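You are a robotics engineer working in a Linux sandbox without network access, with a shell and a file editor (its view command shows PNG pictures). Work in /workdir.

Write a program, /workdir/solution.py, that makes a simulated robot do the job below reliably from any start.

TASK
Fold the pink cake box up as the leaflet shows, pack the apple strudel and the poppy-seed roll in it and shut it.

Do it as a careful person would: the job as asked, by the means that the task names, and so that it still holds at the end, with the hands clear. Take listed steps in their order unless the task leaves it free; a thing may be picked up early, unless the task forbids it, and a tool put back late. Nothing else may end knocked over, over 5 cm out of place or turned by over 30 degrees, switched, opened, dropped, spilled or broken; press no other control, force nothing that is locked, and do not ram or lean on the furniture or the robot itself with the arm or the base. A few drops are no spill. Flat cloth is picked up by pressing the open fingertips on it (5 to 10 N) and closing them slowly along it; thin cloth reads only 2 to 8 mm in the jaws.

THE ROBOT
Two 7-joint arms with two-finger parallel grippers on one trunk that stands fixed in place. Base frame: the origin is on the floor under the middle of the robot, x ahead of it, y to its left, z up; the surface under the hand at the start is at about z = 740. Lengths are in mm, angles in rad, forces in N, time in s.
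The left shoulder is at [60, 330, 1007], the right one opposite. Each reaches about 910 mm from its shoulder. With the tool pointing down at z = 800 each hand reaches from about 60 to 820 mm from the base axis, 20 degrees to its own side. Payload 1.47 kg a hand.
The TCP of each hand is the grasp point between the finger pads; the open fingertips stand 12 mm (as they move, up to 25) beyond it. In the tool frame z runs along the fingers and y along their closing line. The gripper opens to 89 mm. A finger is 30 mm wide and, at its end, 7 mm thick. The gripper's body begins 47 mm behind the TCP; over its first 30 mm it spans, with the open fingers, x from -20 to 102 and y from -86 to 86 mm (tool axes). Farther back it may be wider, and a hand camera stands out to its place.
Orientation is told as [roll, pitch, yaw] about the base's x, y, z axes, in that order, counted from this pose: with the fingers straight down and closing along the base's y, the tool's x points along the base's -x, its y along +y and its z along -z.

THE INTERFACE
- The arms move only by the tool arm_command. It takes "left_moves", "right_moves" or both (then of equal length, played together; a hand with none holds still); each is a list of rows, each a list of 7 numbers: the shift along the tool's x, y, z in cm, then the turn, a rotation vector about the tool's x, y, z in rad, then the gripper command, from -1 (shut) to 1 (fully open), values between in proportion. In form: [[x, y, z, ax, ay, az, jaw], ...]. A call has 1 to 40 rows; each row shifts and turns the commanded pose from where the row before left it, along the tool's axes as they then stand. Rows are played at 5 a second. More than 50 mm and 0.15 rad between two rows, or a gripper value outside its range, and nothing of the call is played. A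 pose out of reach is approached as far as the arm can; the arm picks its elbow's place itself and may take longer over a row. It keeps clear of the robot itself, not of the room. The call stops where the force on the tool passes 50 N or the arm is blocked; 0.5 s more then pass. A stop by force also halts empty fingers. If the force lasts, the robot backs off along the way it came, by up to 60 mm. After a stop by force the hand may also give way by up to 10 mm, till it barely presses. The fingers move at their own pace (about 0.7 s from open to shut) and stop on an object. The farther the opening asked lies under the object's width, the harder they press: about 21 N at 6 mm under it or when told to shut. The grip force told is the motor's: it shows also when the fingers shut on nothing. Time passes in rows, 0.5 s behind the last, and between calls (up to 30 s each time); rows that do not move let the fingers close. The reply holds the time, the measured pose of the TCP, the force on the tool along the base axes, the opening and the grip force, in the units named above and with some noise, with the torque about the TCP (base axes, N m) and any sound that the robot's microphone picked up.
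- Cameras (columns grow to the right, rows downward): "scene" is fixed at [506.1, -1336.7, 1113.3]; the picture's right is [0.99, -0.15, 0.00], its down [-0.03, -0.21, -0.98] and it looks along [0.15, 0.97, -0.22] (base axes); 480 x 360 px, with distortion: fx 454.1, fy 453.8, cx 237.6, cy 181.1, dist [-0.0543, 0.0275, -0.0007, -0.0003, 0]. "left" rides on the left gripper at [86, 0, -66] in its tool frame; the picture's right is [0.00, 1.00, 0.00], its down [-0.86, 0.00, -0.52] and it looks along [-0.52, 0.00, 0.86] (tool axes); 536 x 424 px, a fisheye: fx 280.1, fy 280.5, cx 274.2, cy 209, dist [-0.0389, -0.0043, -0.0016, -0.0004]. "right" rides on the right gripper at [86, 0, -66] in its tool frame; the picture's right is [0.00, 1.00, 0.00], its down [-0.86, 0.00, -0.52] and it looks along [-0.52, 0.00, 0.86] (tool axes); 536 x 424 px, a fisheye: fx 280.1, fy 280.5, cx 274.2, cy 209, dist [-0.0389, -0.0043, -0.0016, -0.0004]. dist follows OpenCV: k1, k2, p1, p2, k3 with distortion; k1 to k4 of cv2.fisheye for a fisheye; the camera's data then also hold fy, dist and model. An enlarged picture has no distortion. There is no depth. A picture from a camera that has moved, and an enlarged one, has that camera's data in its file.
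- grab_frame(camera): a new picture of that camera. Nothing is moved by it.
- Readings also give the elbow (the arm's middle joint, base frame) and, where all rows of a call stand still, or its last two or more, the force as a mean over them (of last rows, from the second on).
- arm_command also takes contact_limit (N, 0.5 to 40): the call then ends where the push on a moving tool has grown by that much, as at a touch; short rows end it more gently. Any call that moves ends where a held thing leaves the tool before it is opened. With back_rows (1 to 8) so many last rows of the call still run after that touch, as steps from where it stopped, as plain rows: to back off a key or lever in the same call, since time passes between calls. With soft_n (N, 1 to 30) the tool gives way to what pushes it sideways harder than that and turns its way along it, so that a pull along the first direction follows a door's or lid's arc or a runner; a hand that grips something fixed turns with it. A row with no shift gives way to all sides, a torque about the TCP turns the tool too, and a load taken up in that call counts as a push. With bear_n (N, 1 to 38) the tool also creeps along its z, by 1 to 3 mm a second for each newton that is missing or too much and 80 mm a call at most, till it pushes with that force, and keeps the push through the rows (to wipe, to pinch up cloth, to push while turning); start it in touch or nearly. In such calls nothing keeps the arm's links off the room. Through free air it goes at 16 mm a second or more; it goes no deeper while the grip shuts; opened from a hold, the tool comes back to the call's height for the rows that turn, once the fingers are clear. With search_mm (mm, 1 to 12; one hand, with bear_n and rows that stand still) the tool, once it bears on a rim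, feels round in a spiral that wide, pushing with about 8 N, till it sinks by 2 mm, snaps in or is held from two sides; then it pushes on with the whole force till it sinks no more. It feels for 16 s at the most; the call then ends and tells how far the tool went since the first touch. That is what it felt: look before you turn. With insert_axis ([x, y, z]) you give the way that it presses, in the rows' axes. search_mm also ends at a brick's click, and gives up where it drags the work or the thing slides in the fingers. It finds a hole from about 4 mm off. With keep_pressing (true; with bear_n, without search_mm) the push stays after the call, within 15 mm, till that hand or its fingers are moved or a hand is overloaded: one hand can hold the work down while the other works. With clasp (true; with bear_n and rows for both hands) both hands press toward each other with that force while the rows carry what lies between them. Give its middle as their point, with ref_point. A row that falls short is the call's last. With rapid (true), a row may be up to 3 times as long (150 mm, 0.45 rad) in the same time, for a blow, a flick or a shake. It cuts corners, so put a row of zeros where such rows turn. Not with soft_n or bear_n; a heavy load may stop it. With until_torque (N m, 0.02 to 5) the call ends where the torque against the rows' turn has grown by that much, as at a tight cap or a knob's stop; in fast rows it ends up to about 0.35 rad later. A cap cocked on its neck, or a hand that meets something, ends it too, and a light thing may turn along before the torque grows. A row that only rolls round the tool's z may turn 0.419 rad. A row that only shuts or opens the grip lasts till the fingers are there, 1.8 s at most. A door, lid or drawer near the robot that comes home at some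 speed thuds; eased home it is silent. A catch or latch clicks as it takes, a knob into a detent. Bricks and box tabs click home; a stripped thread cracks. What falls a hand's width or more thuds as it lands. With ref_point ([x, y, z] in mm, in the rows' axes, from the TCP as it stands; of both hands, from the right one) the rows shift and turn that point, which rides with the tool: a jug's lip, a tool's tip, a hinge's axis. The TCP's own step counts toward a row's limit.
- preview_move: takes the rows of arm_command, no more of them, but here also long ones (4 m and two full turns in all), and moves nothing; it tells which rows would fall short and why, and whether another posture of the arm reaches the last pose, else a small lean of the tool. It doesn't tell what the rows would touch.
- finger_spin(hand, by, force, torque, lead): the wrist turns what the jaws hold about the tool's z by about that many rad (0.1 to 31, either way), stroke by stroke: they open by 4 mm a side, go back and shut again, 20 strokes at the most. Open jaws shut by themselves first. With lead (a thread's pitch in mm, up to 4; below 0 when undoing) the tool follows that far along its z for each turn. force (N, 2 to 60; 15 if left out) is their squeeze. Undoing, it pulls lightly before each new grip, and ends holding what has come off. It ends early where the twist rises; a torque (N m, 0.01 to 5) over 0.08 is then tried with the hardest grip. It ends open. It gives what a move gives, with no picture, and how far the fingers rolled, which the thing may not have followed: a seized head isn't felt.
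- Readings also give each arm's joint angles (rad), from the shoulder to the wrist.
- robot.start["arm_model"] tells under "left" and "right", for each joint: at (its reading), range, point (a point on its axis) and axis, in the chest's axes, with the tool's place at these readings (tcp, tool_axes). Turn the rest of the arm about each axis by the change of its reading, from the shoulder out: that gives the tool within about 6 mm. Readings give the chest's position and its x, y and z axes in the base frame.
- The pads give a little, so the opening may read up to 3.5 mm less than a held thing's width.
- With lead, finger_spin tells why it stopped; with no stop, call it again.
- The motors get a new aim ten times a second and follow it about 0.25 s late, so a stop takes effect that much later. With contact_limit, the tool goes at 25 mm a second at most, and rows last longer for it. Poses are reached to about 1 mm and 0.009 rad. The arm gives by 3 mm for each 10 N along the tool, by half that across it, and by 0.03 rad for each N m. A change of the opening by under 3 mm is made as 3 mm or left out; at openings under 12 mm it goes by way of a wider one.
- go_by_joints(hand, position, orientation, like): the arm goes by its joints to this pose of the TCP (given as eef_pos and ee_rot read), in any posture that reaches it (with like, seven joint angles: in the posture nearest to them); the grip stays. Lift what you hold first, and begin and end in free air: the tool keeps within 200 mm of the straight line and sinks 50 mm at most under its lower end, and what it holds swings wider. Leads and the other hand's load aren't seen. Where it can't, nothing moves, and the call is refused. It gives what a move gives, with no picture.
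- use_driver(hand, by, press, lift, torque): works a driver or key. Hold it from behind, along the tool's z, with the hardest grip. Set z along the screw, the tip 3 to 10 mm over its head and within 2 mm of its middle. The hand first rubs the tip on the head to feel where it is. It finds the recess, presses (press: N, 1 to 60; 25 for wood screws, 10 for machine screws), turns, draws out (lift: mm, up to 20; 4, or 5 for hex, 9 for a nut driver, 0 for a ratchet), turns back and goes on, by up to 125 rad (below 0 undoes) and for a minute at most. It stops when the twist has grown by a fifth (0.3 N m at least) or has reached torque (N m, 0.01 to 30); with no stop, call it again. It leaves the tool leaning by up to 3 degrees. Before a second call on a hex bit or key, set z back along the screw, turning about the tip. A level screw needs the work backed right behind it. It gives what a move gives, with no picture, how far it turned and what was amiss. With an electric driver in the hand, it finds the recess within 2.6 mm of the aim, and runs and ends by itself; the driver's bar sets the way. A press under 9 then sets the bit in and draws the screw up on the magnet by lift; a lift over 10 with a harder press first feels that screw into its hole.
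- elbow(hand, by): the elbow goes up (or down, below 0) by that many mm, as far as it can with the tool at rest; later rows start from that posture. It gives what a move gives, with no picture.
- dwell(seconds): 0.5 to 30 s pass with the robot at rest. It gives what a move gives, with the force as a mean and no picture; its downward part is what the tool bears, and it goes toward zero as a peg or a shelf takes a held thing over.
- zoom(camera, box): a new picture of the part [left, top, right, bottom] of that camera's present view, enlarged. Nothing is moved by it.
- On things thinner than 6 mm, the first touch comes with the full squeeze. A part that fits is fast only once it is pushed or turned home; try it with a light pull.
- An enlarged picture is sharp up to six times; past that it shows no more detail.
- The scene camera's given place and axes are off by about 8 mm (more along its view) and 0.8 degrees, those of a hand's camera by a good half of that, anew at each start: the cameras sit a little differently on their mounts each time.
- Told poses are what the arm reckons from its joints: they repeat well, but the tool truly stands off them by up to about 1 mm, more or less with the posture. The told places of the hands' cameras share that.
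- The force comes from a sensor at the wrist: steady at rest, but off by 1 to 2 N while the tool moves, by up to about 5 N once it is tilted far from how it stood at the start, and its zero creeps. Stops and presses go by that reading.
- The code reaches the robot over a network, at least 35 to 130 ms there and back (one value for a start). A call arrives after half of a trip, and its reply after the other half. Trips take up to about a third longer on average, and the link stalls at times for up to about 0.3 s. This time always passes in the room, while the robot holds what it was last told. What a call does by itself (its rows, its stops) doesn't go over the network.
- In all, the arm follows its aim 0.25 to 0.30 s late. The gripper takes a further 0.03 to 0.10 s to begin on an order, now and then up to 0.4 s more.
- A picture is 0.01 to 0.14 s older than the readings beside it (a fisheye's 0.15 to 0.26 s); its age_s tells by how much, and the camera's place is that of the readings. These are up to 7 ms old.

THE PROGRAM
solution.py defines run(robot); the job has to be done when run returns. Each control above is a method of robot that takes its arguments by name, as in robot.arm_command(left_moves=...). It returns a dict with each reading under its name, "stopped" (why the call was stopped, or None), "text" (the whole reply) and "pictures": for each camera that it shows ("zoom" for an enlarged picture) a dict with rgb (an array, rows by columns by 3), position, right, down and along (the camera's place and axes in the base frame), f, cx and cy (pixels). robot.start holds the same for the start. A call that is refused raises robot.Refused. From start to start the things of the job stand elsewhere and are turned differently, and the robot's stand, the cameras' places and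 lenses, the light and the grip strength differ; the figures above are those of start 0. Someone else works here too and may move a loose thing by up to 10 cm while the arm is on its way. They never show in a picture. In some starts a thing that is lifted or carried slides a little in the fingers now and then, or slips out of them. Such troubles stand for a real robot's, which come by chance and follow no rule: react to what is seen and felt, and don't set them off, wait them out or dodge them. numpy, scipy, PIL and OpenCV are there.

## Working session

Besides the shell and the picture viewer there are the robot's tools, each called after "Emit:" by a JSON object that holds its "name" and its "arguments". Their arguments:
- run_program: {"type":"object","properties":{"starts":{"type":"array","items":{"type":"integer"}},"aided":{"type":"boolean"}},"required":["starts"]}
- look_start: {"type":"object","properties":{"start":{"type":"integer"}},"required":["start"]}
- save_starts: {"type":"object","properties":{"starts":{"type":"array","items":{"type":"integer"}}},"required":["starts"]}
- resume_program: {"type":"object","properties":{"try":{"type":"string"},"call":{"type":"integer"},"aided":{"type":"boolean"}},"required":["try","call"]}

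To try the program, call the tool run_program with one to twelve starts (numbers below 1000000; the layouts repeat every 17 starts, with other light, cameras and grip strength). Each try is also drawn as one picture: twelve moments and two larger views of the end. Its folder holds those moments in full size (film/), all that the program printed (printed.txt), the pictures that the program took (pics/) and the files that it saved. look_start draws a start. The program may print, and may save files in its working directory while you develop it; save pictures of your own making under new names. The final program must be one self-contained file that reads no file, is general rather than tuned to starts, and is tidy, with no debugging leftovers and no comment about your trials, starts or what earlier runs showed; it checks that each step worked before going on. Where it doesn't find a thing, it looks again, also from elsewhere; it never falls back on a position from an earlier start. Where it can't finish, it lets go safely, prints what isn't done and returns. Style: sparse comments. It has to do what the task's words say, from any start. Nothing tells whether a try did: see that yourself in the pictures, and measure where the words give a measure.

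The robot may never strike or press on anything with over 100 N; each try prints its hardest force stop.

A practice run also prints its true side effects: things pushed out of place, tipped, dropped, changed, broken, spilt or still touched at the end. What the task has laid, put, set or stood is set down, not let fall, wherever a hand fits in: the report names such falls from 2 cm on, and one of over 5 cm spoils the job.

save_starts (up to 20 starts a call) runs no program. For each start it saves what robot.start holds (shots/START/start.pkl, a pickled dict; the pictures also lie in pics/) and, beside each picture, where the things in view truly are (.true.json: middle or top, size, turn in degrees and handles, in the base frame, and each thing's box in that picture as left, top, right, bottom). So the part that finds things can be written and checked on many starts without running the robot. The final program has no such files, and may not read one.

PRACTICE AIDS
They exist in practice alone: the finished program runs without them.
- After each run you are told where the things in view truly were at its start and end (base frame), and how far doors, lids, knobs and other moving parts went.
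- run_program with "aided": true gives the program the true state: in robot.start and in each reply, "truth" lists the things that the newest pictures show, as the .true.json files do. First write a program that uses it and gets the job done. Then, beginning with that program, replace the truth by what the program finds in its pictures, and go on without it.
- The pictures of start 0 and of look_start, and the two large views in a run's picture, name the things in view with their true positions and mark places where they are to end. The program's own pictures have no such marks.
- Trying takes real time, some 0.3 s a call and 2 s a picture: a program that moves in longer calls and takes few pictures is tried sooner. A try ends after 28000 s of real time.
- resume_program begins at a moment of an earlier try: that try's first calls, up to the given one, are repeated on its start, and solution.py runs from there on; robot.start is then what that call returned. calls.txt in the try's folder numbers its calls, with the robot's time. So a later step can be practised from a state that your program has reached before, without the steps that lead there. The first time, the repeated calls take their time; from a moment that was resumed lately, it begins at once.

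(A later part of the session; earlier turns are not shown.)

```bash
cd /workdir; cat my/b_vision.py
```

```text
COUNTER = 740.0
BOARD = COUNTER + 14
CARD = 3.0
SPLAYED = -35.0


def mirrored(*half):
    return np.array([*half, *[(-x, y) for x, y in half[::-1]]], float)


def cut_pattern():
    """Each panel of the flat blank: its parent, the way out from its crease, and its outline, begun on the crease."""
    panels = {
        'floor': (None, Y, mirrored((91.5, -96.5), (91.5, 96.5))),
        'front wall': ('floor', Y, mirrored((94, 96.5), (94, 144.5))),
        'wall top': ('front wall', Y, mirrored((90, 144.5), (90, 151.5))),
        'inner wall': ('wall top', Y, mirrored((90, 151.5), (87, 196.5), (69, 196.5), (69, 199.5), (34, 199.5), (34, 196.5))),
        'back wall': ('floor', -Y, mirrored((91.5, -96.5), (91.5, -144.5))),
        'lid': ('back wall', -Y, mirrored((87, -144.5), (87, -327.5))),
        'flap': ('lid', -Y, mirrored((81.5, -327.5), (70, -367)))}
    for name, sign in (('near', -1), ('far', 1)):
        side = name + ' side'
        for panel, parent, way, outline in (
                ('side', 'floor', sign * X, ((91.5, -93.3), (139.5, -93.3), (139.5, 93.3), (91.5, 93.3))),
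                ('front ear', side, Y, ((95, 93.3), (138.5, 93.3), (138.5, 132), (128.5, 152), (95, 152))),
                ('back ear', side, -Y, ((95, -93.3), (138.5, -93.3), (138.5, -128), (128, -147.5), (95, -147.5))),
                ('wing', 'lid', sign * X, ((87, -150.5), (94, -152.5), (102, -157.5), (109, -164.5), (118, -177.5),
                                           (126, -194.5), (126, -305), (87, -320)))):
            panels[f'{name} {panel}'] = parent, way, np.array(outline, float) * (sign, 1)
    return panels


def grid(xs, ys):
    return np.stack(np.meshgrid(xs, ys, [0.0]), -1).reshape(-1, 3)


def steps(half, step):
    return np.arange(-(half // step), half // step + 1) * float(step)


class Sheet:
    """A flat outline, with points along its rim and over its face."""

    def __init__(self, outline, thickness):
        self.thickness = thickness
        corners = np.c_[outline, np.zeros(len(outline))]
        sense = np.sign(cv2.contourArea(outline.astype(np.float32), True))
        loop, rim, normal = [], [], []
        for a, b in zip(corners, np.roll(corners, -1, 0)):
            length = np.linalg.norm(b - a)
            loop += list(np.linspace(a, b, 1 + int(length / 12), endpoint=False))
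            for s in steps(length / 2 - 3, 5):
                rim.append((a + b) / 2 + s * unit(b - a))
                normal.append(sense * np.cross(unit(b - a), Z))
        self.loop, self.rim, self.normal = np.array(loop), np.array(rim), np.array(normal)
        half = np.ptp(outline, axis=0) / 2
        points = (corners.min(0) + corners.max(0)) / 2 + grid(steps(half[0] - 2, 20), steps(half[1] - 2, 20))
        self.face = points[[cv2.pointPolygonTest(outline.astype(np.float32), (x, y), False) > 0 for x, y, _ in points]]


class Frame:
    """A place on the counter and a turn about the vertical."""

    def __init__(self, x, y, yaw, z=COUNTER):
        self.origin, self.yaw = vec(x, y, z), yaw

    @property
    def R(self):
        return turn(Z, self.yaw)

    def at(self, *p):
        return self.origin + self.R @ vec(*p)

    def way(self, x, y):
        return self.R @ vec(x, y, 0)

    def local(self, point):
        return (point - self.origin) @ self.R


class Box(Frame):
    """The box as it is folded so far. Its origin lies under the middle of its floor, y points to the front wall."""

    name = 'pink cake box'
    PANELS = cut_pattern()
    SHEETS = {name: Sheet(outline, CARD) for name, (_, _, outline) in PANELS.items()}

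    def __init__(self, *place):
        super().__init__(*place)
        self.angles = dict.fromkeys(self.PANELS, 0.0)

    def parts(self):
        placed = {None: (self.R, self.origin + CARD / 2 * Z)}
        for name, (parent, way, outline) in self.PANELS.items():
            R, t = placed[parent]
            if self.angles[name]:
                fold, hinge = turn(vec(way[1], -way[0], 0), self.angles[name]), vec(*outline[0], 0)
                R, t = R @ fold, t + R @ (hinge - fold @ hinge)
            placed[name] = R, t
        return [(self.SHEETS[name], *placed[name]) for name in self.PANELS]

    def holds(self, thing):
        return np.abs(self.local(thing.origin)[:2]).max() < 85

    def probes(self):
        points = np.vstack([sheet.face @ R.T + t for sheet, R, t in self.parts()])
        return self.local(points), np.full(len(points), 1 / len(points))

    @staticmethod
    def colour(view):
        """How much each pixel has the thing's colour, how that counts in a search, and where it can be told."""
        return view.pink, np.clip(4 * view.pink - 2.8, -1, 1) * view.known, view.known


class Pastry(Frame):
    """A bar with rounded edges, 150 mm long along its x."""

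    LAYERS = [(z, Sheet(mirrored((x, -y), (x, y)), 0)) for x, y, z in ((74, 25, 12), (74, 25, 21), (74, 18, 29))]

    def __init__(self, name, *place):
        super().__init__(*place)
        self.name = name

    def parts(self):
        return [(sheet, self.R, self.origin + height * Z) for height, sheet in self.LAYERS]

    @staticmethod
    def probes():
        inside = grid(steps(64, 16), (-15, 0, 15)) + 26 * Z
        around = np.vstack([grid(steps(64, 16), (-41, 41)), grid((-90, 90), (-15, 0, 15))]) + 12 * Z
        return np.vstack([inside, around]), np.r_[np.full(len(inside), 1 / len(inside)), np.full(len(around), -1 / len(around))]

    def colour(self, view):
        tint, match = (view.brown, view.brown) if self.name == 'poppy-seed roll' else (view.bright, view.cream)
        return tint, np.clip(match, 0, 1) * view.known, view.clear


class View:
    """A hand camera's picture. `mount` corrects the camera's told place (mm) and axes (degrees)."""

    def __init__(self, picture, mount):
        self.lens, self.mount = picture, mount
        self.told = np.array([picture[k] for k in ('right', 'down', 'along')], float).T
        self.rgb = cv2.GaussianBlur(picture['rgb'].astype(np.float32), (0, 0), 0.8) + 1

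    @property
    def eye(self):
        return np.array(self.lens['position'], float) + self.told @ self.mount[:3]

    def project(self, points):
        lens = self.lens
        x, y, z = np.moveaxis((points - self.eye) @ (self.told @ cv2.Rodrigues(np.radians(self.mount[3:]))[0]), -1, 0)
        r = np.sqrt(x * x + y * y) + 1e-9
        t = np.minimum(np.arctan2(r, z), 1.5)
        scale = t * np.polyval([*lens['dist'][::-1], 1], t * t) / r
        return np.stack([lens['cx'] + lens['f'] * x * scale, lens['cy'] + lens['fy'] * y * scale], -1)

    @staticmethod
    def read(image, pixels):
        flat = pixels.reshape(-1, pixels.shape[-2], 2).astype(np.float32)
        return cv2.remap(image, flat, None, cv2.INTER_LINEAR).reshape(*pixels.shape[:-1], *image.shape[2:])

    def wood(self):
        """The colour of the counter's top."""
        colours = self.read(self.rgb, self.project(grid(range(450, 750, 10), range(-400, 400, 10)) + COUNTER * Z))
        R, G, B = colours.T
        return np.median(colours[(G > 35) & (B < 0.86 * G) & (R < 1.6 * G)], axis=0)

    def sort_colours(self, wood):
        R, G, B = np.moveaxis(self.rgb / wood, -1, 0)
        red, blue = R / G, B / G
        rows, columns = np.indices(G.shape)
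        down, right = (rows - self.lens['cy']) / self.lens['fy'], (columns - self.lens['cx']) / self.lens['f']
        dark = ndimage.binary_dilation(ndimage.binary_opening(R < 0.24, iterations=3), iterations=2)
        grey = ndimage.binary_dilation(ndimage.binary_opening((red < 0.93) & (blue > 1.2), iterations=3), iterations=3)
        self.clear = ((down < 0.58) & (np.hypot(down, right) < 0.98) & ~dark).astype(np.float32)
        self.known = self.clear * ~grey
        self.pink = np.clip(np.minimum((blue - 1) / 0.5, (3.38 * red + 1.42 * blue - 4.8) / 0.8), 0, 1.5)
        brown = np.clip(np.minimum(np.log(R / B) / 0.55, np.log(red) / 0.3), 0, 1.2)
        glossy = cv2.morphologyEx(cv2.blur(brown, (3, 3)), cv2.MORPH_CLOSE, cv2.getStructuringElement(cv2.MORPH_ELLIPSE, (45, 45)))
        self.brown = np.maximum(brown, glossy * np.clip((red - 0.98) / 0.06, 0, 1) * (self.pink < 0.7) * (G < 1.1))
        self.woody = np.where((np.abs(red - 1) < 0.08) & (np.abs(blue - 1) < 0.12) & (G > 0.5), 1, -1) * self.known * (self.pink < 0.8)
        exposure = np.median(np.r_[G[self.woody > 0], 1])
        self.bright = np.clip(np.log(R / exposure) / 0.3, -1, 2) - 2 * self.pink
        self.cream = np.log(G / exposure) / 0.4 - 3 * np.clip(np.maximum(blue - 1.33, red - 1.05) / 0.15, 0, 1)

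    def faces(self, thing):
        """The thing's sheets, each moved to its face that looks at the camera."""
        eye = self.eye
        return [(sheet, R, t + R[:, 2] * np.sign((eye - t) @ R[:, 2]) * sheet.thickness / 2) for sheet, R, t in thing.parts()]

    def draw(self, thing):
        mask = np.zeros(self.known.shape, np.float32)
        for sheet, R, t in self.faces(thing):
            cv2.fillPoly(mask, [np.round(self.project(sheet.loop @ R.T + t) * 16).astype(np.int32)], 1, shift=4)
        return mask

    def rim(self, thing, outward=0):
        return self.project(np.vstack([(sheet.rim + outward * sheet.normal) @ R.T + t for sheet, R, t in self.faces(thing)]))

    def edges(self, thing, reach):
        """For the points of the thing's silhouette: their numbers, the normals, and where the picture has the edge."""
        rim, mask = self.rim(thing), self.draw(thing)
        ahead = self.project(np.vstack([(sheet.rim + np.cross(Z, sheet.normal)) @ R.T + t for sheet, R, t in self.faces(thing)])) - rim
        normal = ahead[:, ::-1] * (1, -1) / (np.linalg.norm(ahead, axis=1, keepdims=True) + 1e-9)
        normal *= np.where(((self.rim(thing, 1) - rim) * normal).sum(1, keepdims=True) < 0, -1, 1)
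        across = steps(reach + 4, 0.5)
        lines = rim[:, None] + across[:, None] * normal[:, None]
        drawn = self.read(mask, lines)
        free = (drawn[:, (across >= 1.5) & (across <= 6)].max(1) < 0.5) & (drawn[:, (across <= -1) & (across >= -4)].min(1) > 0.5)
        tint, _, known = (self.read(image, lines) for image in thing.colour(self))
        known = ndimage.minimum_filter1d(known, 15) > 0.9
        step = ndimage.correlate1d(tint, np.r_[np.ones(6), 0, -np.ones(6)] / 6, mode='nearest') * known
        step[:, np.abs(across) > reach] = 0
        best = np.argmax(step * (1 - 0.3 * np.abs(across) / reach), axis=1)
        fall = np.maximum(-np.gradient(tint, axis=1), 0) ** 2 * (np.abs(across - across[best, None]) <= 2.5) + 1e-12
        expected = free & known[:, len(across) // 2]
        found = np.flatnonzero(free & (step[np.arange(len(best)), best] > 0.3))
        return found, normal[found], (rim + normal * (fall @ across / fall.sum(1))[:, None])[found], expected.sum()


def sweep(thing, views, half, step, turns):
    """The best place within reach of the thing's present one, for each of the turns, best first."""
    points, weights = thing.probes()
    shifts, found = grid(steps(half[0], step), steps(half[1], step)), []
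    maps = [thing.colour(view)[1] for view in views]
    for yaw in thing.yaw + turns:
        places = thing.origin + shifts[:, None] + points @ turn(Z, yaw).T
        score = sum(view.read(image, view.project(places)) @ weights for view, image in zip(views, maps)) / len(views)
        score -= 1e-5 * (np.linalg.norm(shifts, axis=1) + 3 * abs(yaw - thing.yaw))
        found.append((score.max(), thing.origin + shifts[score.argmax()], yaw))
    return sorted(found, key=lambda f: -f[0])


def search(thing, views, half, turns):
    """Moves the thing to where it covers its colour best."""
    finer = []
    for _, thing.origin, thing.yaw in sweep(thing, views, half, 14, turns)[:4]:
        finer.append(sweep(thing, views, (16, 16), 4, steps(6, 2))[0])
    score, thing.origin, thing.yaw = max(finer, key=lambda f: f[0])
    return score


def fit(thing, views, loose=None, mounts=(), near=100):
    """Lays the thing's silhouette on the pictures' edges. Frees the loose panels by so many degrees, and the mounts.

    Returns the share of the silhouette that lies on an edge, and how far off the thing's ends may be."""
    loose = loose or {}
    first = np.r_[thing.origin[:2], thing.yaw, [thing.angles[name] for name in loose], np.zeros(6 * len(mounts))]
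    doubt = np.r_[near, near, near / 3, list(loose.values()), np.tile([3, 3, 3, 0.4, 0.4, 0.4], len(mounts))]

    def misfit(values):
        thing.origin, thing.yaw = vec(*values[:2], thing.origin[2]), values[2]
        for name, angle in zip(loose, values[3:]):
            thing.angles[name] = angle
        for mount, part in zip(mounts, values[3 + len(loose):].reshape(-1, 6)):
            mount[:] = part
        off = np.concatenate([((view.rim(thing)[found] - edge) * normal).sum(1) for view, (found, normal, edge, _) in zip(views, seen)])
        return np.r_[np.sign(off) * np.sqrt(np.log1p((off / scale) ** 2)) * scale / 2, (values - first) / doubt]

    values = first.copy()
    values[len(first) - 6 * len(mounts):] = np.ravel(mounts)
    for reach, scale in ((14, 4), (8, 2), (4, 1), (3, 0.7)):
        seen = [view.edges(thing, reach) for view in views]
        result = least_squares(misfit, values, x_scale=doubt, max_nfev=8)
        values = result.x
        off = misfit(values)[:-len(first)]
    spread = np.linalg.inv(result.jac.T @ result.jac)
    share = (np.abs(off) < 0.45).sum() / max(sum(s[3] for s in seen), 30)
    return share, np.sqrt(spread[0, 0] + spread[1, 1] + 3.5 ** 2 * spread[2, 2])


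def lengthwise(view, pastry, image, end):
    """Shifts along the pastry, and what the image holds that far beyond its end."""
    shifts = steps(30, 1)
    points = grid(end * (75 + shifts), steps(12, 3)) + 28 * Z
    return shifts, view.read(image, view.project(pastry.origin + points @ pastry.R.T)).reshape(-1, len(shifts)).mean(0)


def centre(pastry, view):
    """Slides the pastry along itself to where both of its ends lie on an edge."""
    falls = []
    for end in (1, -1):
        shifts, tint = lengthwise(view, pastry, pastry.colour(view)[0], end)
        falls.append(ndimage.correlate1d(tint, [1, 1, 1, 1, 0, -1, -1, -1, -1], mode='nearest')[::end])
    pastry.origin = pastry.at(shifts[np.argmax(np.sqrt(np.maximum(falls, 0.1)).prod(0))], 0, 0)


def scan(box, view, panels):
    """Sets the panels to the angle whose silhouette fits the picture best."""
    angles, scores = np.arange(0, 121, 3), []
    for angle in angles:
        box.angles.update(dict.fromkeys(panels, float(angle)))
        scores.append((view.draw(box) * box.colour(view)[1]).sum())
    box.angles.update(dict.fromkeys(panels, float(angles[np.argmax(np.array(scores) - 0.1 * np.abs(angles - 90))])))


def scan_ear(box, view, ear):
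    """An ear that is folded in shows as the line of its cut edge over the pink floor."""
    angles, scores = np.arange(30, 121, 3), []
    x, y = np.sign(box.PANELS[ear][2][0])
    line = np.array([[(138.5 * x, along * y, off) for along in range(104, 131, 2)] for off in (-4.5, 0, 4.5)])
    for angle in angles:
        box.angles[ear] = float(angle)
        _, R, t = box.parts()[list(box.PANELS).index(ear)]
        before, on, behind = view.read(view.pink, view.project(line @ R.T + t)).mean(1)
        scores.append(min(before, behind) - on)
    box.angles[ear] = float(angles[np.argmax(scores)]) if max(scores) > 0.25 else SPLAYED


def counter_edge(views):
    xs = np.arange(250, 600, 2.0)
    votes = sum(view.read(view.woody, view.project(grid(xs, range(-450, 400, 10)) + COUNTER * Z)) for view in views)
    return xs[np.argmin(np.cumsum(votes.reshape(-1, len(xs)).sum(0)))]
```

```bash
cd /workdir; sed -n 1,400p my/c_job.py
```

```text
FRONT = ('front wall', 'wall top', 'inner wall')
BACK = ('lid', 'back wall')
SIDES = {'near': -1, 'far': 1}
EAR_FOLDED = 68
CARRIED = 64
GRIP = 46
FORK = 36


class Sight(Motion):
    """Keeps track of the box and the pastries with the hands' cameras."""

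    def __init__(self, robot):
        super().__init__(robot)
        self.mount, self.wood = {h: np.zeros(6) for h in HANDS}, {}
        self.box = Box(600, -200, 0)
        self.pastries = [Pastry(name, 640, 130, 0, BOARD) for name in ('apple strudel', 'poppy-seed roll')]

    def look(self, hand):
        self.wait(0.5)
        view = View(self.call('grab_frame', camera=hand)['pictures'][hand], self.mount[hand])
        if hand not in self.wood:
            self.wood[hand] = view.wood()
        view.sort_colours(self.wood[hand])
        return view

    def watch(self, hand, target, side=X, distance=330, slant=0):
        """Looks down at the target, slanting toward the side on which the camera is."""
        self.park(OTHER[hand])
        R, shoulder = leaning(upright(side), side, slant - 15), self.arm[hand].shoulder
        offset = R @ (distance * vec(sin(15), 0, -cos(15)) - vec(86, 0, -66))
        for lean in range(0, 50, 3):
            tilt = leaning(np.eye(3), shoulder - target, lean)
            if np.linalg.norm(target + tilt @ (offset - 247 * R[:, 2]) - shoulder) < 670:
                break
        self.travel(hand, (target + tilt @ offset, tilt @ R, 89))
        return self.look(hand)

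    def survey(self):
        """Finds the counter's edge, the blank and the pastries."""
        views = []
        for dx, dy in ((0, 0), (-60, -130), (60, 130)):
            views += [self.watch('left', vec(670 + dx, 130 + dy, COUNTER), distance=460),
                      self.watch('right', vec(560 + dx, -250 + dy, COUNTER), distance=430)]
            self.box = Box(600, -200, 0)
            for pastry in self.pastries:
                pastry.origin = vec(640, 100, BOARD)
            if (search(self.box, views[-1:], (230, 380), steps(179, 8)) > 0.45
                    and all(search(pastry, views[-2:-1], (260, 330), steps(89, 12)) > 0.5 for pastry in self.pastries)):
                self.edge = counter_edge(views)
                for pastry in self.pastries:
                    fit(pastry, views[-2:-1])
                return
        raise Upset('the blank and the pastries were not all found')

    def calibrate(self, hand):
        """Learns from three views of the flat blank how the camera sits on its mount."""
        views = [self.watch(hand, self.box.at(0, y, 0), *view) for y, *view in ((-80, X, 330, 0), (-60, -Y, 240, 25), (0, Y, 240, 25))]
        self.mount[hand][:] = 0
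        search(self.box, views, (140, 140), steps(40, 8))
        if fit(self.box, views, mounts=[self.mount[hand]])[0] < 0.8:
            raise Upset(f"the {hand} camera's views of the blank do not agree")

    def inspect(self, *folds):
        """Finds the box and measures how far the given folds stand."""
        box = self.box
        distance = 400 if box.angles['lid'] else 330
        for wide, shift in ((False, 0), (True, 0), (True, -130), (True, 130)):
            if shift or not wide:
                view = self.watch('right', box.at(0, -80, 0) + shift * Y, distance=distance + abs(shift) / 2)
            before = box.origin, box.yaw, dict(box.angles)
            if wide:
                search(box, [view], (210, 210), steps(56, 8))
            fit(box, [view])
            for panels in folds:
                scan_ear(box, view, panels[0]) if panels[0].endswith(' ear') else scan(box, view, panels)
            share, doubt = fit(box, [view], {name: 3 for name, angle in box.angles.items() if angle})
            if share > 0.7 and doubt < 2:
                return self.inspect_lid() if box.angles['lid'] > 72 else None
            box.origin, box.yaw, box.angles = before
        raise Upset('the box was not found')

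    def inspect_lid(self):
        """A lid that stands a little ajar shows only in a flat view."""
        box = self.box
        view = self.watch('right', box.at(0, 0, 30), box.way(0, -1), 330, 58)
        box.angles.update({'back wall': 90.0, 'flap': 90.0})
        scan(box, view, ['lid'])
        if fit(box, [view], {'lid': 3}, near=3)[0] < 0.6:
            raise Upset('the lid was not made out')

    def find(self, pastry):
        """Finds the pastry from close above, after a search from higher up if it is not there."""
        for target in (None, pastry.origin, self.box.origin, vec(620, 130, COUNTER), vec(560, 250, COUNTER)):
            if target is not None:
                pastry.origin = vec(*target[:2], BOARD)
                if search(pastry, [self.watch('left', target, distance=430)], (200, 260), steps(89, 12)) < 0.5:
                    continue
            view, before = self.watch('left', pastry.origin, distance=300), (pastry.origin, pastry.yaw)
            if search(pastry, [view], (115, 115), steps(89, 12)) > 0.5:
                fits = []
                for support in (COUNTER + CARD,) if self.box.holds(pastry) else (BOARD, COUNTER):
                    pastry.origin = vec(*pastry.origin[:2], support)
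                    fit(pastry, [view])
                    centre(pastry, view)
                    fits.append((fit(pastry, [view], near=3)[0] - 0.1 * (support == COUNTER), pastry.origin, pastry.yaw))
                share, pastry.origin, pastry.yaw = max(fits, key=lambda f: f[0])
                if share > 0.4:
                    return
            pastry.origin, pastry.yaw = before
        raise Upset(f'the {pastry.name} was not found')

    @staticmethod
    def confirm(thing, view, near=1.5):
        """Checks that the thing has stayed in its place."""
        before = thing.origin, thing.yaw
        share, _ = fit(thing, [view], near=near)
        if share < 0.4 or np.linalg.norm(thing.origin - before[0]) > 6 * near:
            thing.origin, thing.yaw = before
            raise Upset(f'the {thing.name} has moved')


class Crease:
    """A crease that lies on the counter, with the panel that is to be folded about it."""

    def __init__(self, point, inward, length):
        self.point, self.inward, self.length = point + CARD / 2 * Z, inward, length

    def outward(self, angle):
        return sin(angle) * Z - cos(angle) * self.inward

    def onward(self, angle):
        return cos(angle) * Z + sin(angle) * self.inward

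    def face(self, angle, radius):
        """A point of the panel's outer face when it is folded up by the angle."""
        return self.point + radius * self.outward(angle) - CARD / 2 * self.onward(angle)


class Folding(Sight):
    """Folds with the shut fingers of one hand while the other holds the card down."""

    holding, locked = None, False

    def tip_at(self, hand, R, corner, point, force=0 * Z):
        return self.against(hand, (point - corner, R, 0), force)

    def lower(self, hand, pose):
        """Comes down to just over the pose, feeling for anything in the way."""
        self.travel(hand, raised(pose, 120))
        self.go(hand, raised(pose, 62))
        self.go(hand, raised(pose, 5), contact_limit=8)

    def hold(self, hand, spot, newtons, brace=0 * Z):
        """Presses the card on the counter, leaning away from the other hand."""
        point, force = self.box.at(*spot, CARD), newtons * Z + brace
        if hand == 'left':
            way, lean = self.lean_needed(hand, point, 650)
            R = leaning(upright(-way), way, max(lean, 25))
        else:
            way = self.box.way(0, -1)
            R = leaning(upright(way), way, 20)
        pose = point - tip_corner(R, -Z), R, 0
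        self.lower(hand, pose)
        self.go(hand, pose, *[self.against(hand, pose, force * k) for k in (0.3, 0.6, 1, 1)])
        self.holding = hand, pose, force
        self.bear()

    def bear(self):
        hand, _, force = self.holding
        for _ in range(3):
            missing = force - self.force(hand)
            if np.linalg.norm(missing) < 3:
                break
            self.go(hand, *[self.against(hand, self.aim[hand], missing * k) for k in (0.5, 1, 1)])
        dbg(self, 'hold', hand)
        if self.force(hand)[2] < 0.7 * force[2]:
            raise Upset('the card is not held')

    def carry_on(self, hand):
        """A stop takes the push off the holding hand, too."""
        if self.holding:
            self.bear()

    def clear(self):
        """Draws both hands back, the holding one last."""
        holder, pose, _ = self.holding or (OTHER[self.last], None, None)
        self.holding = None
        for hand in (OTHER[holder], holder):
            if hand == holder and pose:
                self.go(hand, pose, raised(pose, 10), raised(pose, 120))
            if 3 < self.width(hand) < 30:
                self.jaws(hand, 40)
            p, R, opening = self.aim[hand]
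            if p[2] < COUNTER + 100:
                p = p - 40 * R[:, 2]
            height = COUNTER + (280 if hand == 'right' and self.box.angles['flap'] else 150)
            if p[2] < height - 20:
                self.go(hand, (p, R, opening), (vec(*p[:2], height), R, opening))

    def drag(self, start, run):
        """Presses the shut fingers lightly on the card and slides it along."""
        way, lean = max((self.lean_needed('right', p) for p in (start, start + run)), key=lambda v: v[1])
        R = leaning(upright(-Y), way, max(lean, 5))
        at = partial(self.tip_at, 'right', R, tip_corner(R, -Z))
        self.lower('right', at(start))
        path = [at(start + run * s, 7 * Z - 3 * unit(run)) for s in np.linspace(0, 1, 2 + int(np.linalg.norm(run) / 20))]
        self.go('right', at(start), at(start, 7 * Z), *path, path[-1])
        dbg(self, 'dragged', 'right')
        self.go('right', at(start + run), at(start + run + 130 * Z))

    def place(self, goal, slack=15):
        """Walks the box to the goal, one end at a time, the leading end first."""
        box = self.box
        front = 40 if box.angles['near side'] else 120
        for _ in range(10):
            spots = []
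            for y in (front, -270):
                x = next((x for x in range(0, 80, 10) if box.at(x * (not box.angles['near side']), y, 0)[0] > self.edge + 25), 0)
                spots.append((box.at(x, y, CARD), goal.at(x, y, 0) - box.at(x, y, 0), box.way(0, np.sign(y))))
            if max(np.linalg.norm(run) for _, run, _ in spots) < slack:
                return
            start, run, _ = max(spots, key=lambda s: np.linalg.norm(s[1]) + 0.5 * s[1] @ s[2])
            self.drag(start, run)
            box.origin = box.origin + 0.7 * run
            self.inspect()
            slack = 15
        raise Upset('the box could not be slid to its place')

    def pry_up(self, hand, crease, R, push, moment, gap=7, least=0.25):
        """Lifts a flat panel by the friction of the fingers on its edge. Returns how far the box slid."""
        corner, length = tip_corner(R, crease.inward - 2 * Z), crease.length
        at = partial(self.tip_at, hand, R, corner)

        def pry(a, share=1.0, bearing=0.0):
            force = share * (push * crease.outward(a) - min(a / 12, 1) * moment / length * crease.onward(a))
            return at(crease.face(a, length - share * push / 5) + moved, force + bearing * Z)

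        start, moved = crease.face(0, length + gap), 0 * Z
        self.go(hand, at(start + 110 * Z), at(start + 20 * Z), at(start + 5 * Z), at(crease.face(0, length + 7), 1.5 * Z),
                pry(0, 0.1, 3), pry(0, 0.5, 4), *[pry(0, 1, 4)] * 2)
        for _ in range(4):
            missing = push + self.force(hand) @ crease.inward
            dbg(self, 'catch', hand, round(missing, 1))
            if abs(missing) < 0.13 * push:
                break
            moved = moved + 0.7 * missing * crease.inward
            if np.linalg.norm(moved) > 12:
                raise Upset("the fingers did not catch the panel's edge")
            self.go(hand, *[pry(0, 1, 4)] * 2)
        self.go(hand, *[pry(a) for a in (0, 4, 8, 12, 17, 23, 30, 38, 46, 54, 62)])
        p, tool = self.pose(hand)
        reached = p + tool @ R.T @ corner - crease.point
        slid = np.clip(reached @ crease.inward + np.sqrt(max((length - push / 8) ** 2 - reached[2] ** 2, 0)), -4, 8)
        dbg(self, 'pried', hand, round(slid, 1))
        if self.force(hand) @ crease.outward(60) < least * push:
            raise Upset("the fingers lost the panel's edge")
        self.go(hand, pry(52, 0.7), pry(40, 0.4), pry(28, 0), at(crease.face(25, length + gap + 3) + slid * crease.inward))
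        return slid * crease.inward

    def fold_over(self, hand, panel, crease, R, angle, slide=0 * Z, last_push=5):
        """Takes a panel from behind and folds it far over, so that it springs back to about upright."""
        at, length = partial(self.tip_at, hand, R, tip_corner(R, crease.inward - 2 * Z)), crease.length
        behind = crease.face(25, length + 10) + slide
        if self.box.angles[panel] < 18:
            moved, path = slide + self.pry_up(hand, crease, R, 15, 255), []
        else:
            moved, path = slide + 2 * crease.inward, [at(behind + 90 * Z)]
        path += [at(behind + moved - slide - 15 * Z)] * 2
        for a in (22, 28, 35, 43, *np.linspace(52, angle, 10)):
            point = crease.face(a, length) + np.interp(a, (22, 52), (10, 7)) * R[:, 2] if a < 95 else crease.face(a, length - 7)
            way = crease.inward if a < 95 else crease.onward(a)
            path.append(at(point + moved, -np.interp(a, (22, 35, 138, 150), (3, 5, 5, last_push)) * way))
        self.go(hand, *path)
        self.wait(5)
        dbg(self, 'over', hand)
        free = crease.face(75, length + 15) + moved
        self.go(hand, *[at(crease.face(a, length - 7) + moved) for a in (angle - 25, 105)], at(free), at(free + 70 * Z))

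    def ready(self, hand, pose, spot, newtons, brace=0 * Z):
        """Brings the folding hand to the pose and has the other hold the card at the spot."""
        self.park(OTHER[hand])
        self.travel(hand, pose)
        self.hold(OTHER[hand], spot, newtons, brace)
        self.confirm(self.box, self.look(hand))

    def fold_side(self, name, more):
        box, side = self.box, SIDES[name]
        inward, back = box.way(-side, 0), box.way(0, -1)
        R = leaning(leaning(upright(back), back, 15), inward, 5 if side < 0 else 12)
        self.ready('right', (box.at(150 * side, -40, 140), R, 0), (-30 * side, 45), 25, 7 * inward)
        self.fold_over('right', name + ' side', Crease(box.at(91.5 * side, 15, 0), inward, 48), R, 156 + more, 65 * back, 18)
        box.angles.update({f'{name} {end} ear': SPLAYED for end in ('front', 'back')})

    def ear_path(self, hand, side, end, angle):
        """A sweep of the shut fingers round the ear's upright crease."""
        box = self.box
        way, lean = self.lean_needed(hand, box.at(135 * side, 130 * end, 0))
        R = leaning(upright(box.way(1, 0) if hand == 'left' else box.way(0, -1)), way, lean)
        tip, path = tip_length(0) * R[:, 2], []
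        for a in np.linspace(-65, angle, 15):
            along, normal = box.way(-side * sin(a), end * cos(a)), box.way(-side * cos(a), -end * sin(a))
            half = 1.5 + (14 * (abs(sin(a)) + abs(cos(a))) if a < 90 else (tip_corner(R, normal) - tip) @ normal)
            path.append((box.at(96 * side, 93.3 * end, 22) + 36 * along - half * normal - tip, R, 0))
        return path

    def fold_ears(self, name, more):
        hand, end, spot = ('left', 1, (0, -60)) if name == 'front' else ('right', -1, (-30, 45))
        sides = [sign for side, sign in SIDES.items() if self.box.angles[f'{side} {name} ear'] < EAR_FOLDED]
        self.ready(hand, raised(self.ear_path(hand, sides[0], end, 160)[0], 100), spot, 25)
        for side in sides:
            path = self.ear_path(hand, side, end, 160 + more)
            self.go(hand, raised(path[0], 80))
            self.go(hand, *path, path[-1], step=30)
            dbg(self, 'ear', hand)
            self.go(hand, *path[-2:7:-2], raised(path[8], 80), step=30)

    def front_tool(self):
        back = self.box.way(-1, 0)
        return leaning(upright(-back), back, self.lean_along('left', self.box.at(0, 55, 0), back, 19))

    def straddle(self, inner, height, outer=None, force=0 * Z, roll=0, wall=90):
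        """The left hand's inner fingertip and outer pad at these places across the front wall, which stands at `wall`."""
        box, opening = self.box, 0 if outer is None else outer - inner
        R, tilt = leaning(self.front_tool(), box.way(0, 1), roll), leaning(np.eye(3), box.way(0, 1), 90 - wall)
        offset = box.R @ vec(0, inner + opening / 2 - 96.5, height) - R @ vec(-15, 0, tip_length(opening))
        return self.against('left', (box.at(0, 96.5, 0) + tilt @ offset, tilt @ R, opening), force)

    def raise_front(self):
        """Lifts the inner wall by its edge, pushes the front wall up by it and opens the fingers over both."""
        box, level, go, straddle = self.box, self.front_tool(), partial(self.go, 'left'), self.straddle
        inward = box.way(0, -1)
        R = leaning(level, inward, 5)
        self.ready('left', (box.at(0, 205, 140), R, 0), (0, -60), 25)
        moved = self.pry_up('left', Crease(box.at(0, 144.5, 0), inward, 52), R, 12, 175) if box.angles['inner wall'] < 10 else 0 * Z
        wall = Crease(box.at(0, 96.5, 0) + moved, inward, 48)
        box.origin = box.origin + moved / 2

        def raising(a, bend, force):
            """The fingers behind the inner wall's end while the front wall stands at a."""
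            top = wall.point + 48 * wall.outward(a) + 7 * wall.outward(a + 0.84 * bend) - 1.5 * wall.onward(a + bend)
            tool = leaning(level, inward, np.interp(a, (30, 80), (-20, 0)))
            point = top + 45 * wall.outward(a + bend) - 10 * wall.outward(max(a + bend, 70))
            return self.tip_at('left', tool, tip_corner(tool, inward - 2 * Z), point, -force * wall.onward(a + bend))

        first = raising(0, 25, 0)
        go((first[0] - 6 * inward, *first[1:]), first, raising(0, 42, 1), *[raising(a, 57, 2.3) for a in range(8, 90, 10)])
        dbg(self, 'front up', 'left')
        go(straddle(68, 69, force=2 * Z - 2 * inward), straddle(64, 62, force=4 * Z))
        go(*[straddle(64, 62, y, 4 * Z) for y in (75, 86, 97, 108, 108)])
        dbg(self, 'open', 'left')
        go(*[straddle(*p, 3 * Z) for p in ((60, 52, 108), (59, 42, 106), (60, 33, 103))], step=5)

    def take_front_again(self):
        """Straddles a front wall that has sprung back half way, and sets it upright."""
        box, wall = self.box, np.clip(self.box.angles['front wall'], 54, 90)
        self.ready('left', (box.at(0, 205, 140), self.front_tool(), 0), (0, -60), 25)
        self.go('left', *[self.straddle(62, height, 110, wall=wall) for height in (120, 120, 70)])
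        self.go('left', self.straddle(62, 42, 110, roll=(wall - 54) / 2, wall=wall), self.straddle(57, 44, 101, roll=28),
                self.straddle(58, 42, 100, roll=10), self.straddle(59, 33, 101, 3 * Z), step=5)
        dbg(self, 'again', 'left')

    def fold_front(self, more):
        """Raises the front wall, rolls the inner wall over the ears and presses its tabs into the slots."""
        go, straddle, inward = partial(self.go, 'left'), self.straddle, self.box.way(0, -1)
        if sum(self.box.angles[name] for name in FRONT) < 120:
            self.raise_front()
        else:
            self.take_front_again()
        go(*[straddle(*p, 3 * Z) for p in ((63, 24, 101), (65, 16, 100), (67, 8, 100))], step=5)
        for rise in (7, 9, 11):
            # Rising as they close, the fingers ease the tabs over the floor.
            go(*[straddle(y, 5 + rise * s, 100 + s, (2 + 5 * s) * (inward - 0.4 * Z))
                 for y, s in ((71, 0), (75, 0.2), (78, 0.4), (80, 0.6), (83, 0.8), (86, 0.9), (89, 1), (89, 1))])
            dbg(self, 'down', 'left')
            go(*[straddle(93, 12, 93)] * 4)
            dbg(self, 'shut', 'left')
            if self.width('left') > 11:
                go(*[straddle(93, 14, 93, roll=roll) for roll in (3, 6, 6, 3, 0, 0)])
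                dbg(self, 'rolled', 'left')
            if self.width('left') < 12:
                go(*[straddle(93, 8, 93, f * Z) for f in (0, 12, 22, 30, 30)])
                dbg(self, 'pinched', 'left')
                self.locked = self.width('left') < 11
                go(*[straddle(93, 8, 93, f * Z) for f in (15, 0, 0)])
            if self.locked and self.clicks >= 2:
                break
            go(*[straddle(64, 8, 104)] * 3)
        if not self.locked:
            go(straddle(64, 80, 104))
            raise Upset('the tabs are not in their slots')
        go(*[straddle(84, 8, 104)] * 3, straddle(84, 65, 104), *[straddle(92, 65)] * 3)
        go(straddle(92, 53), *[straddle(92, 50, force=f * Z) for f in (10, 20, 28, 28, 28)])
        dbg(self, 'seated', 'left')
        go(straddle(92, 53), straddle(92, 130))

    def fold_near_wing(self, more):
        box = self.box
```

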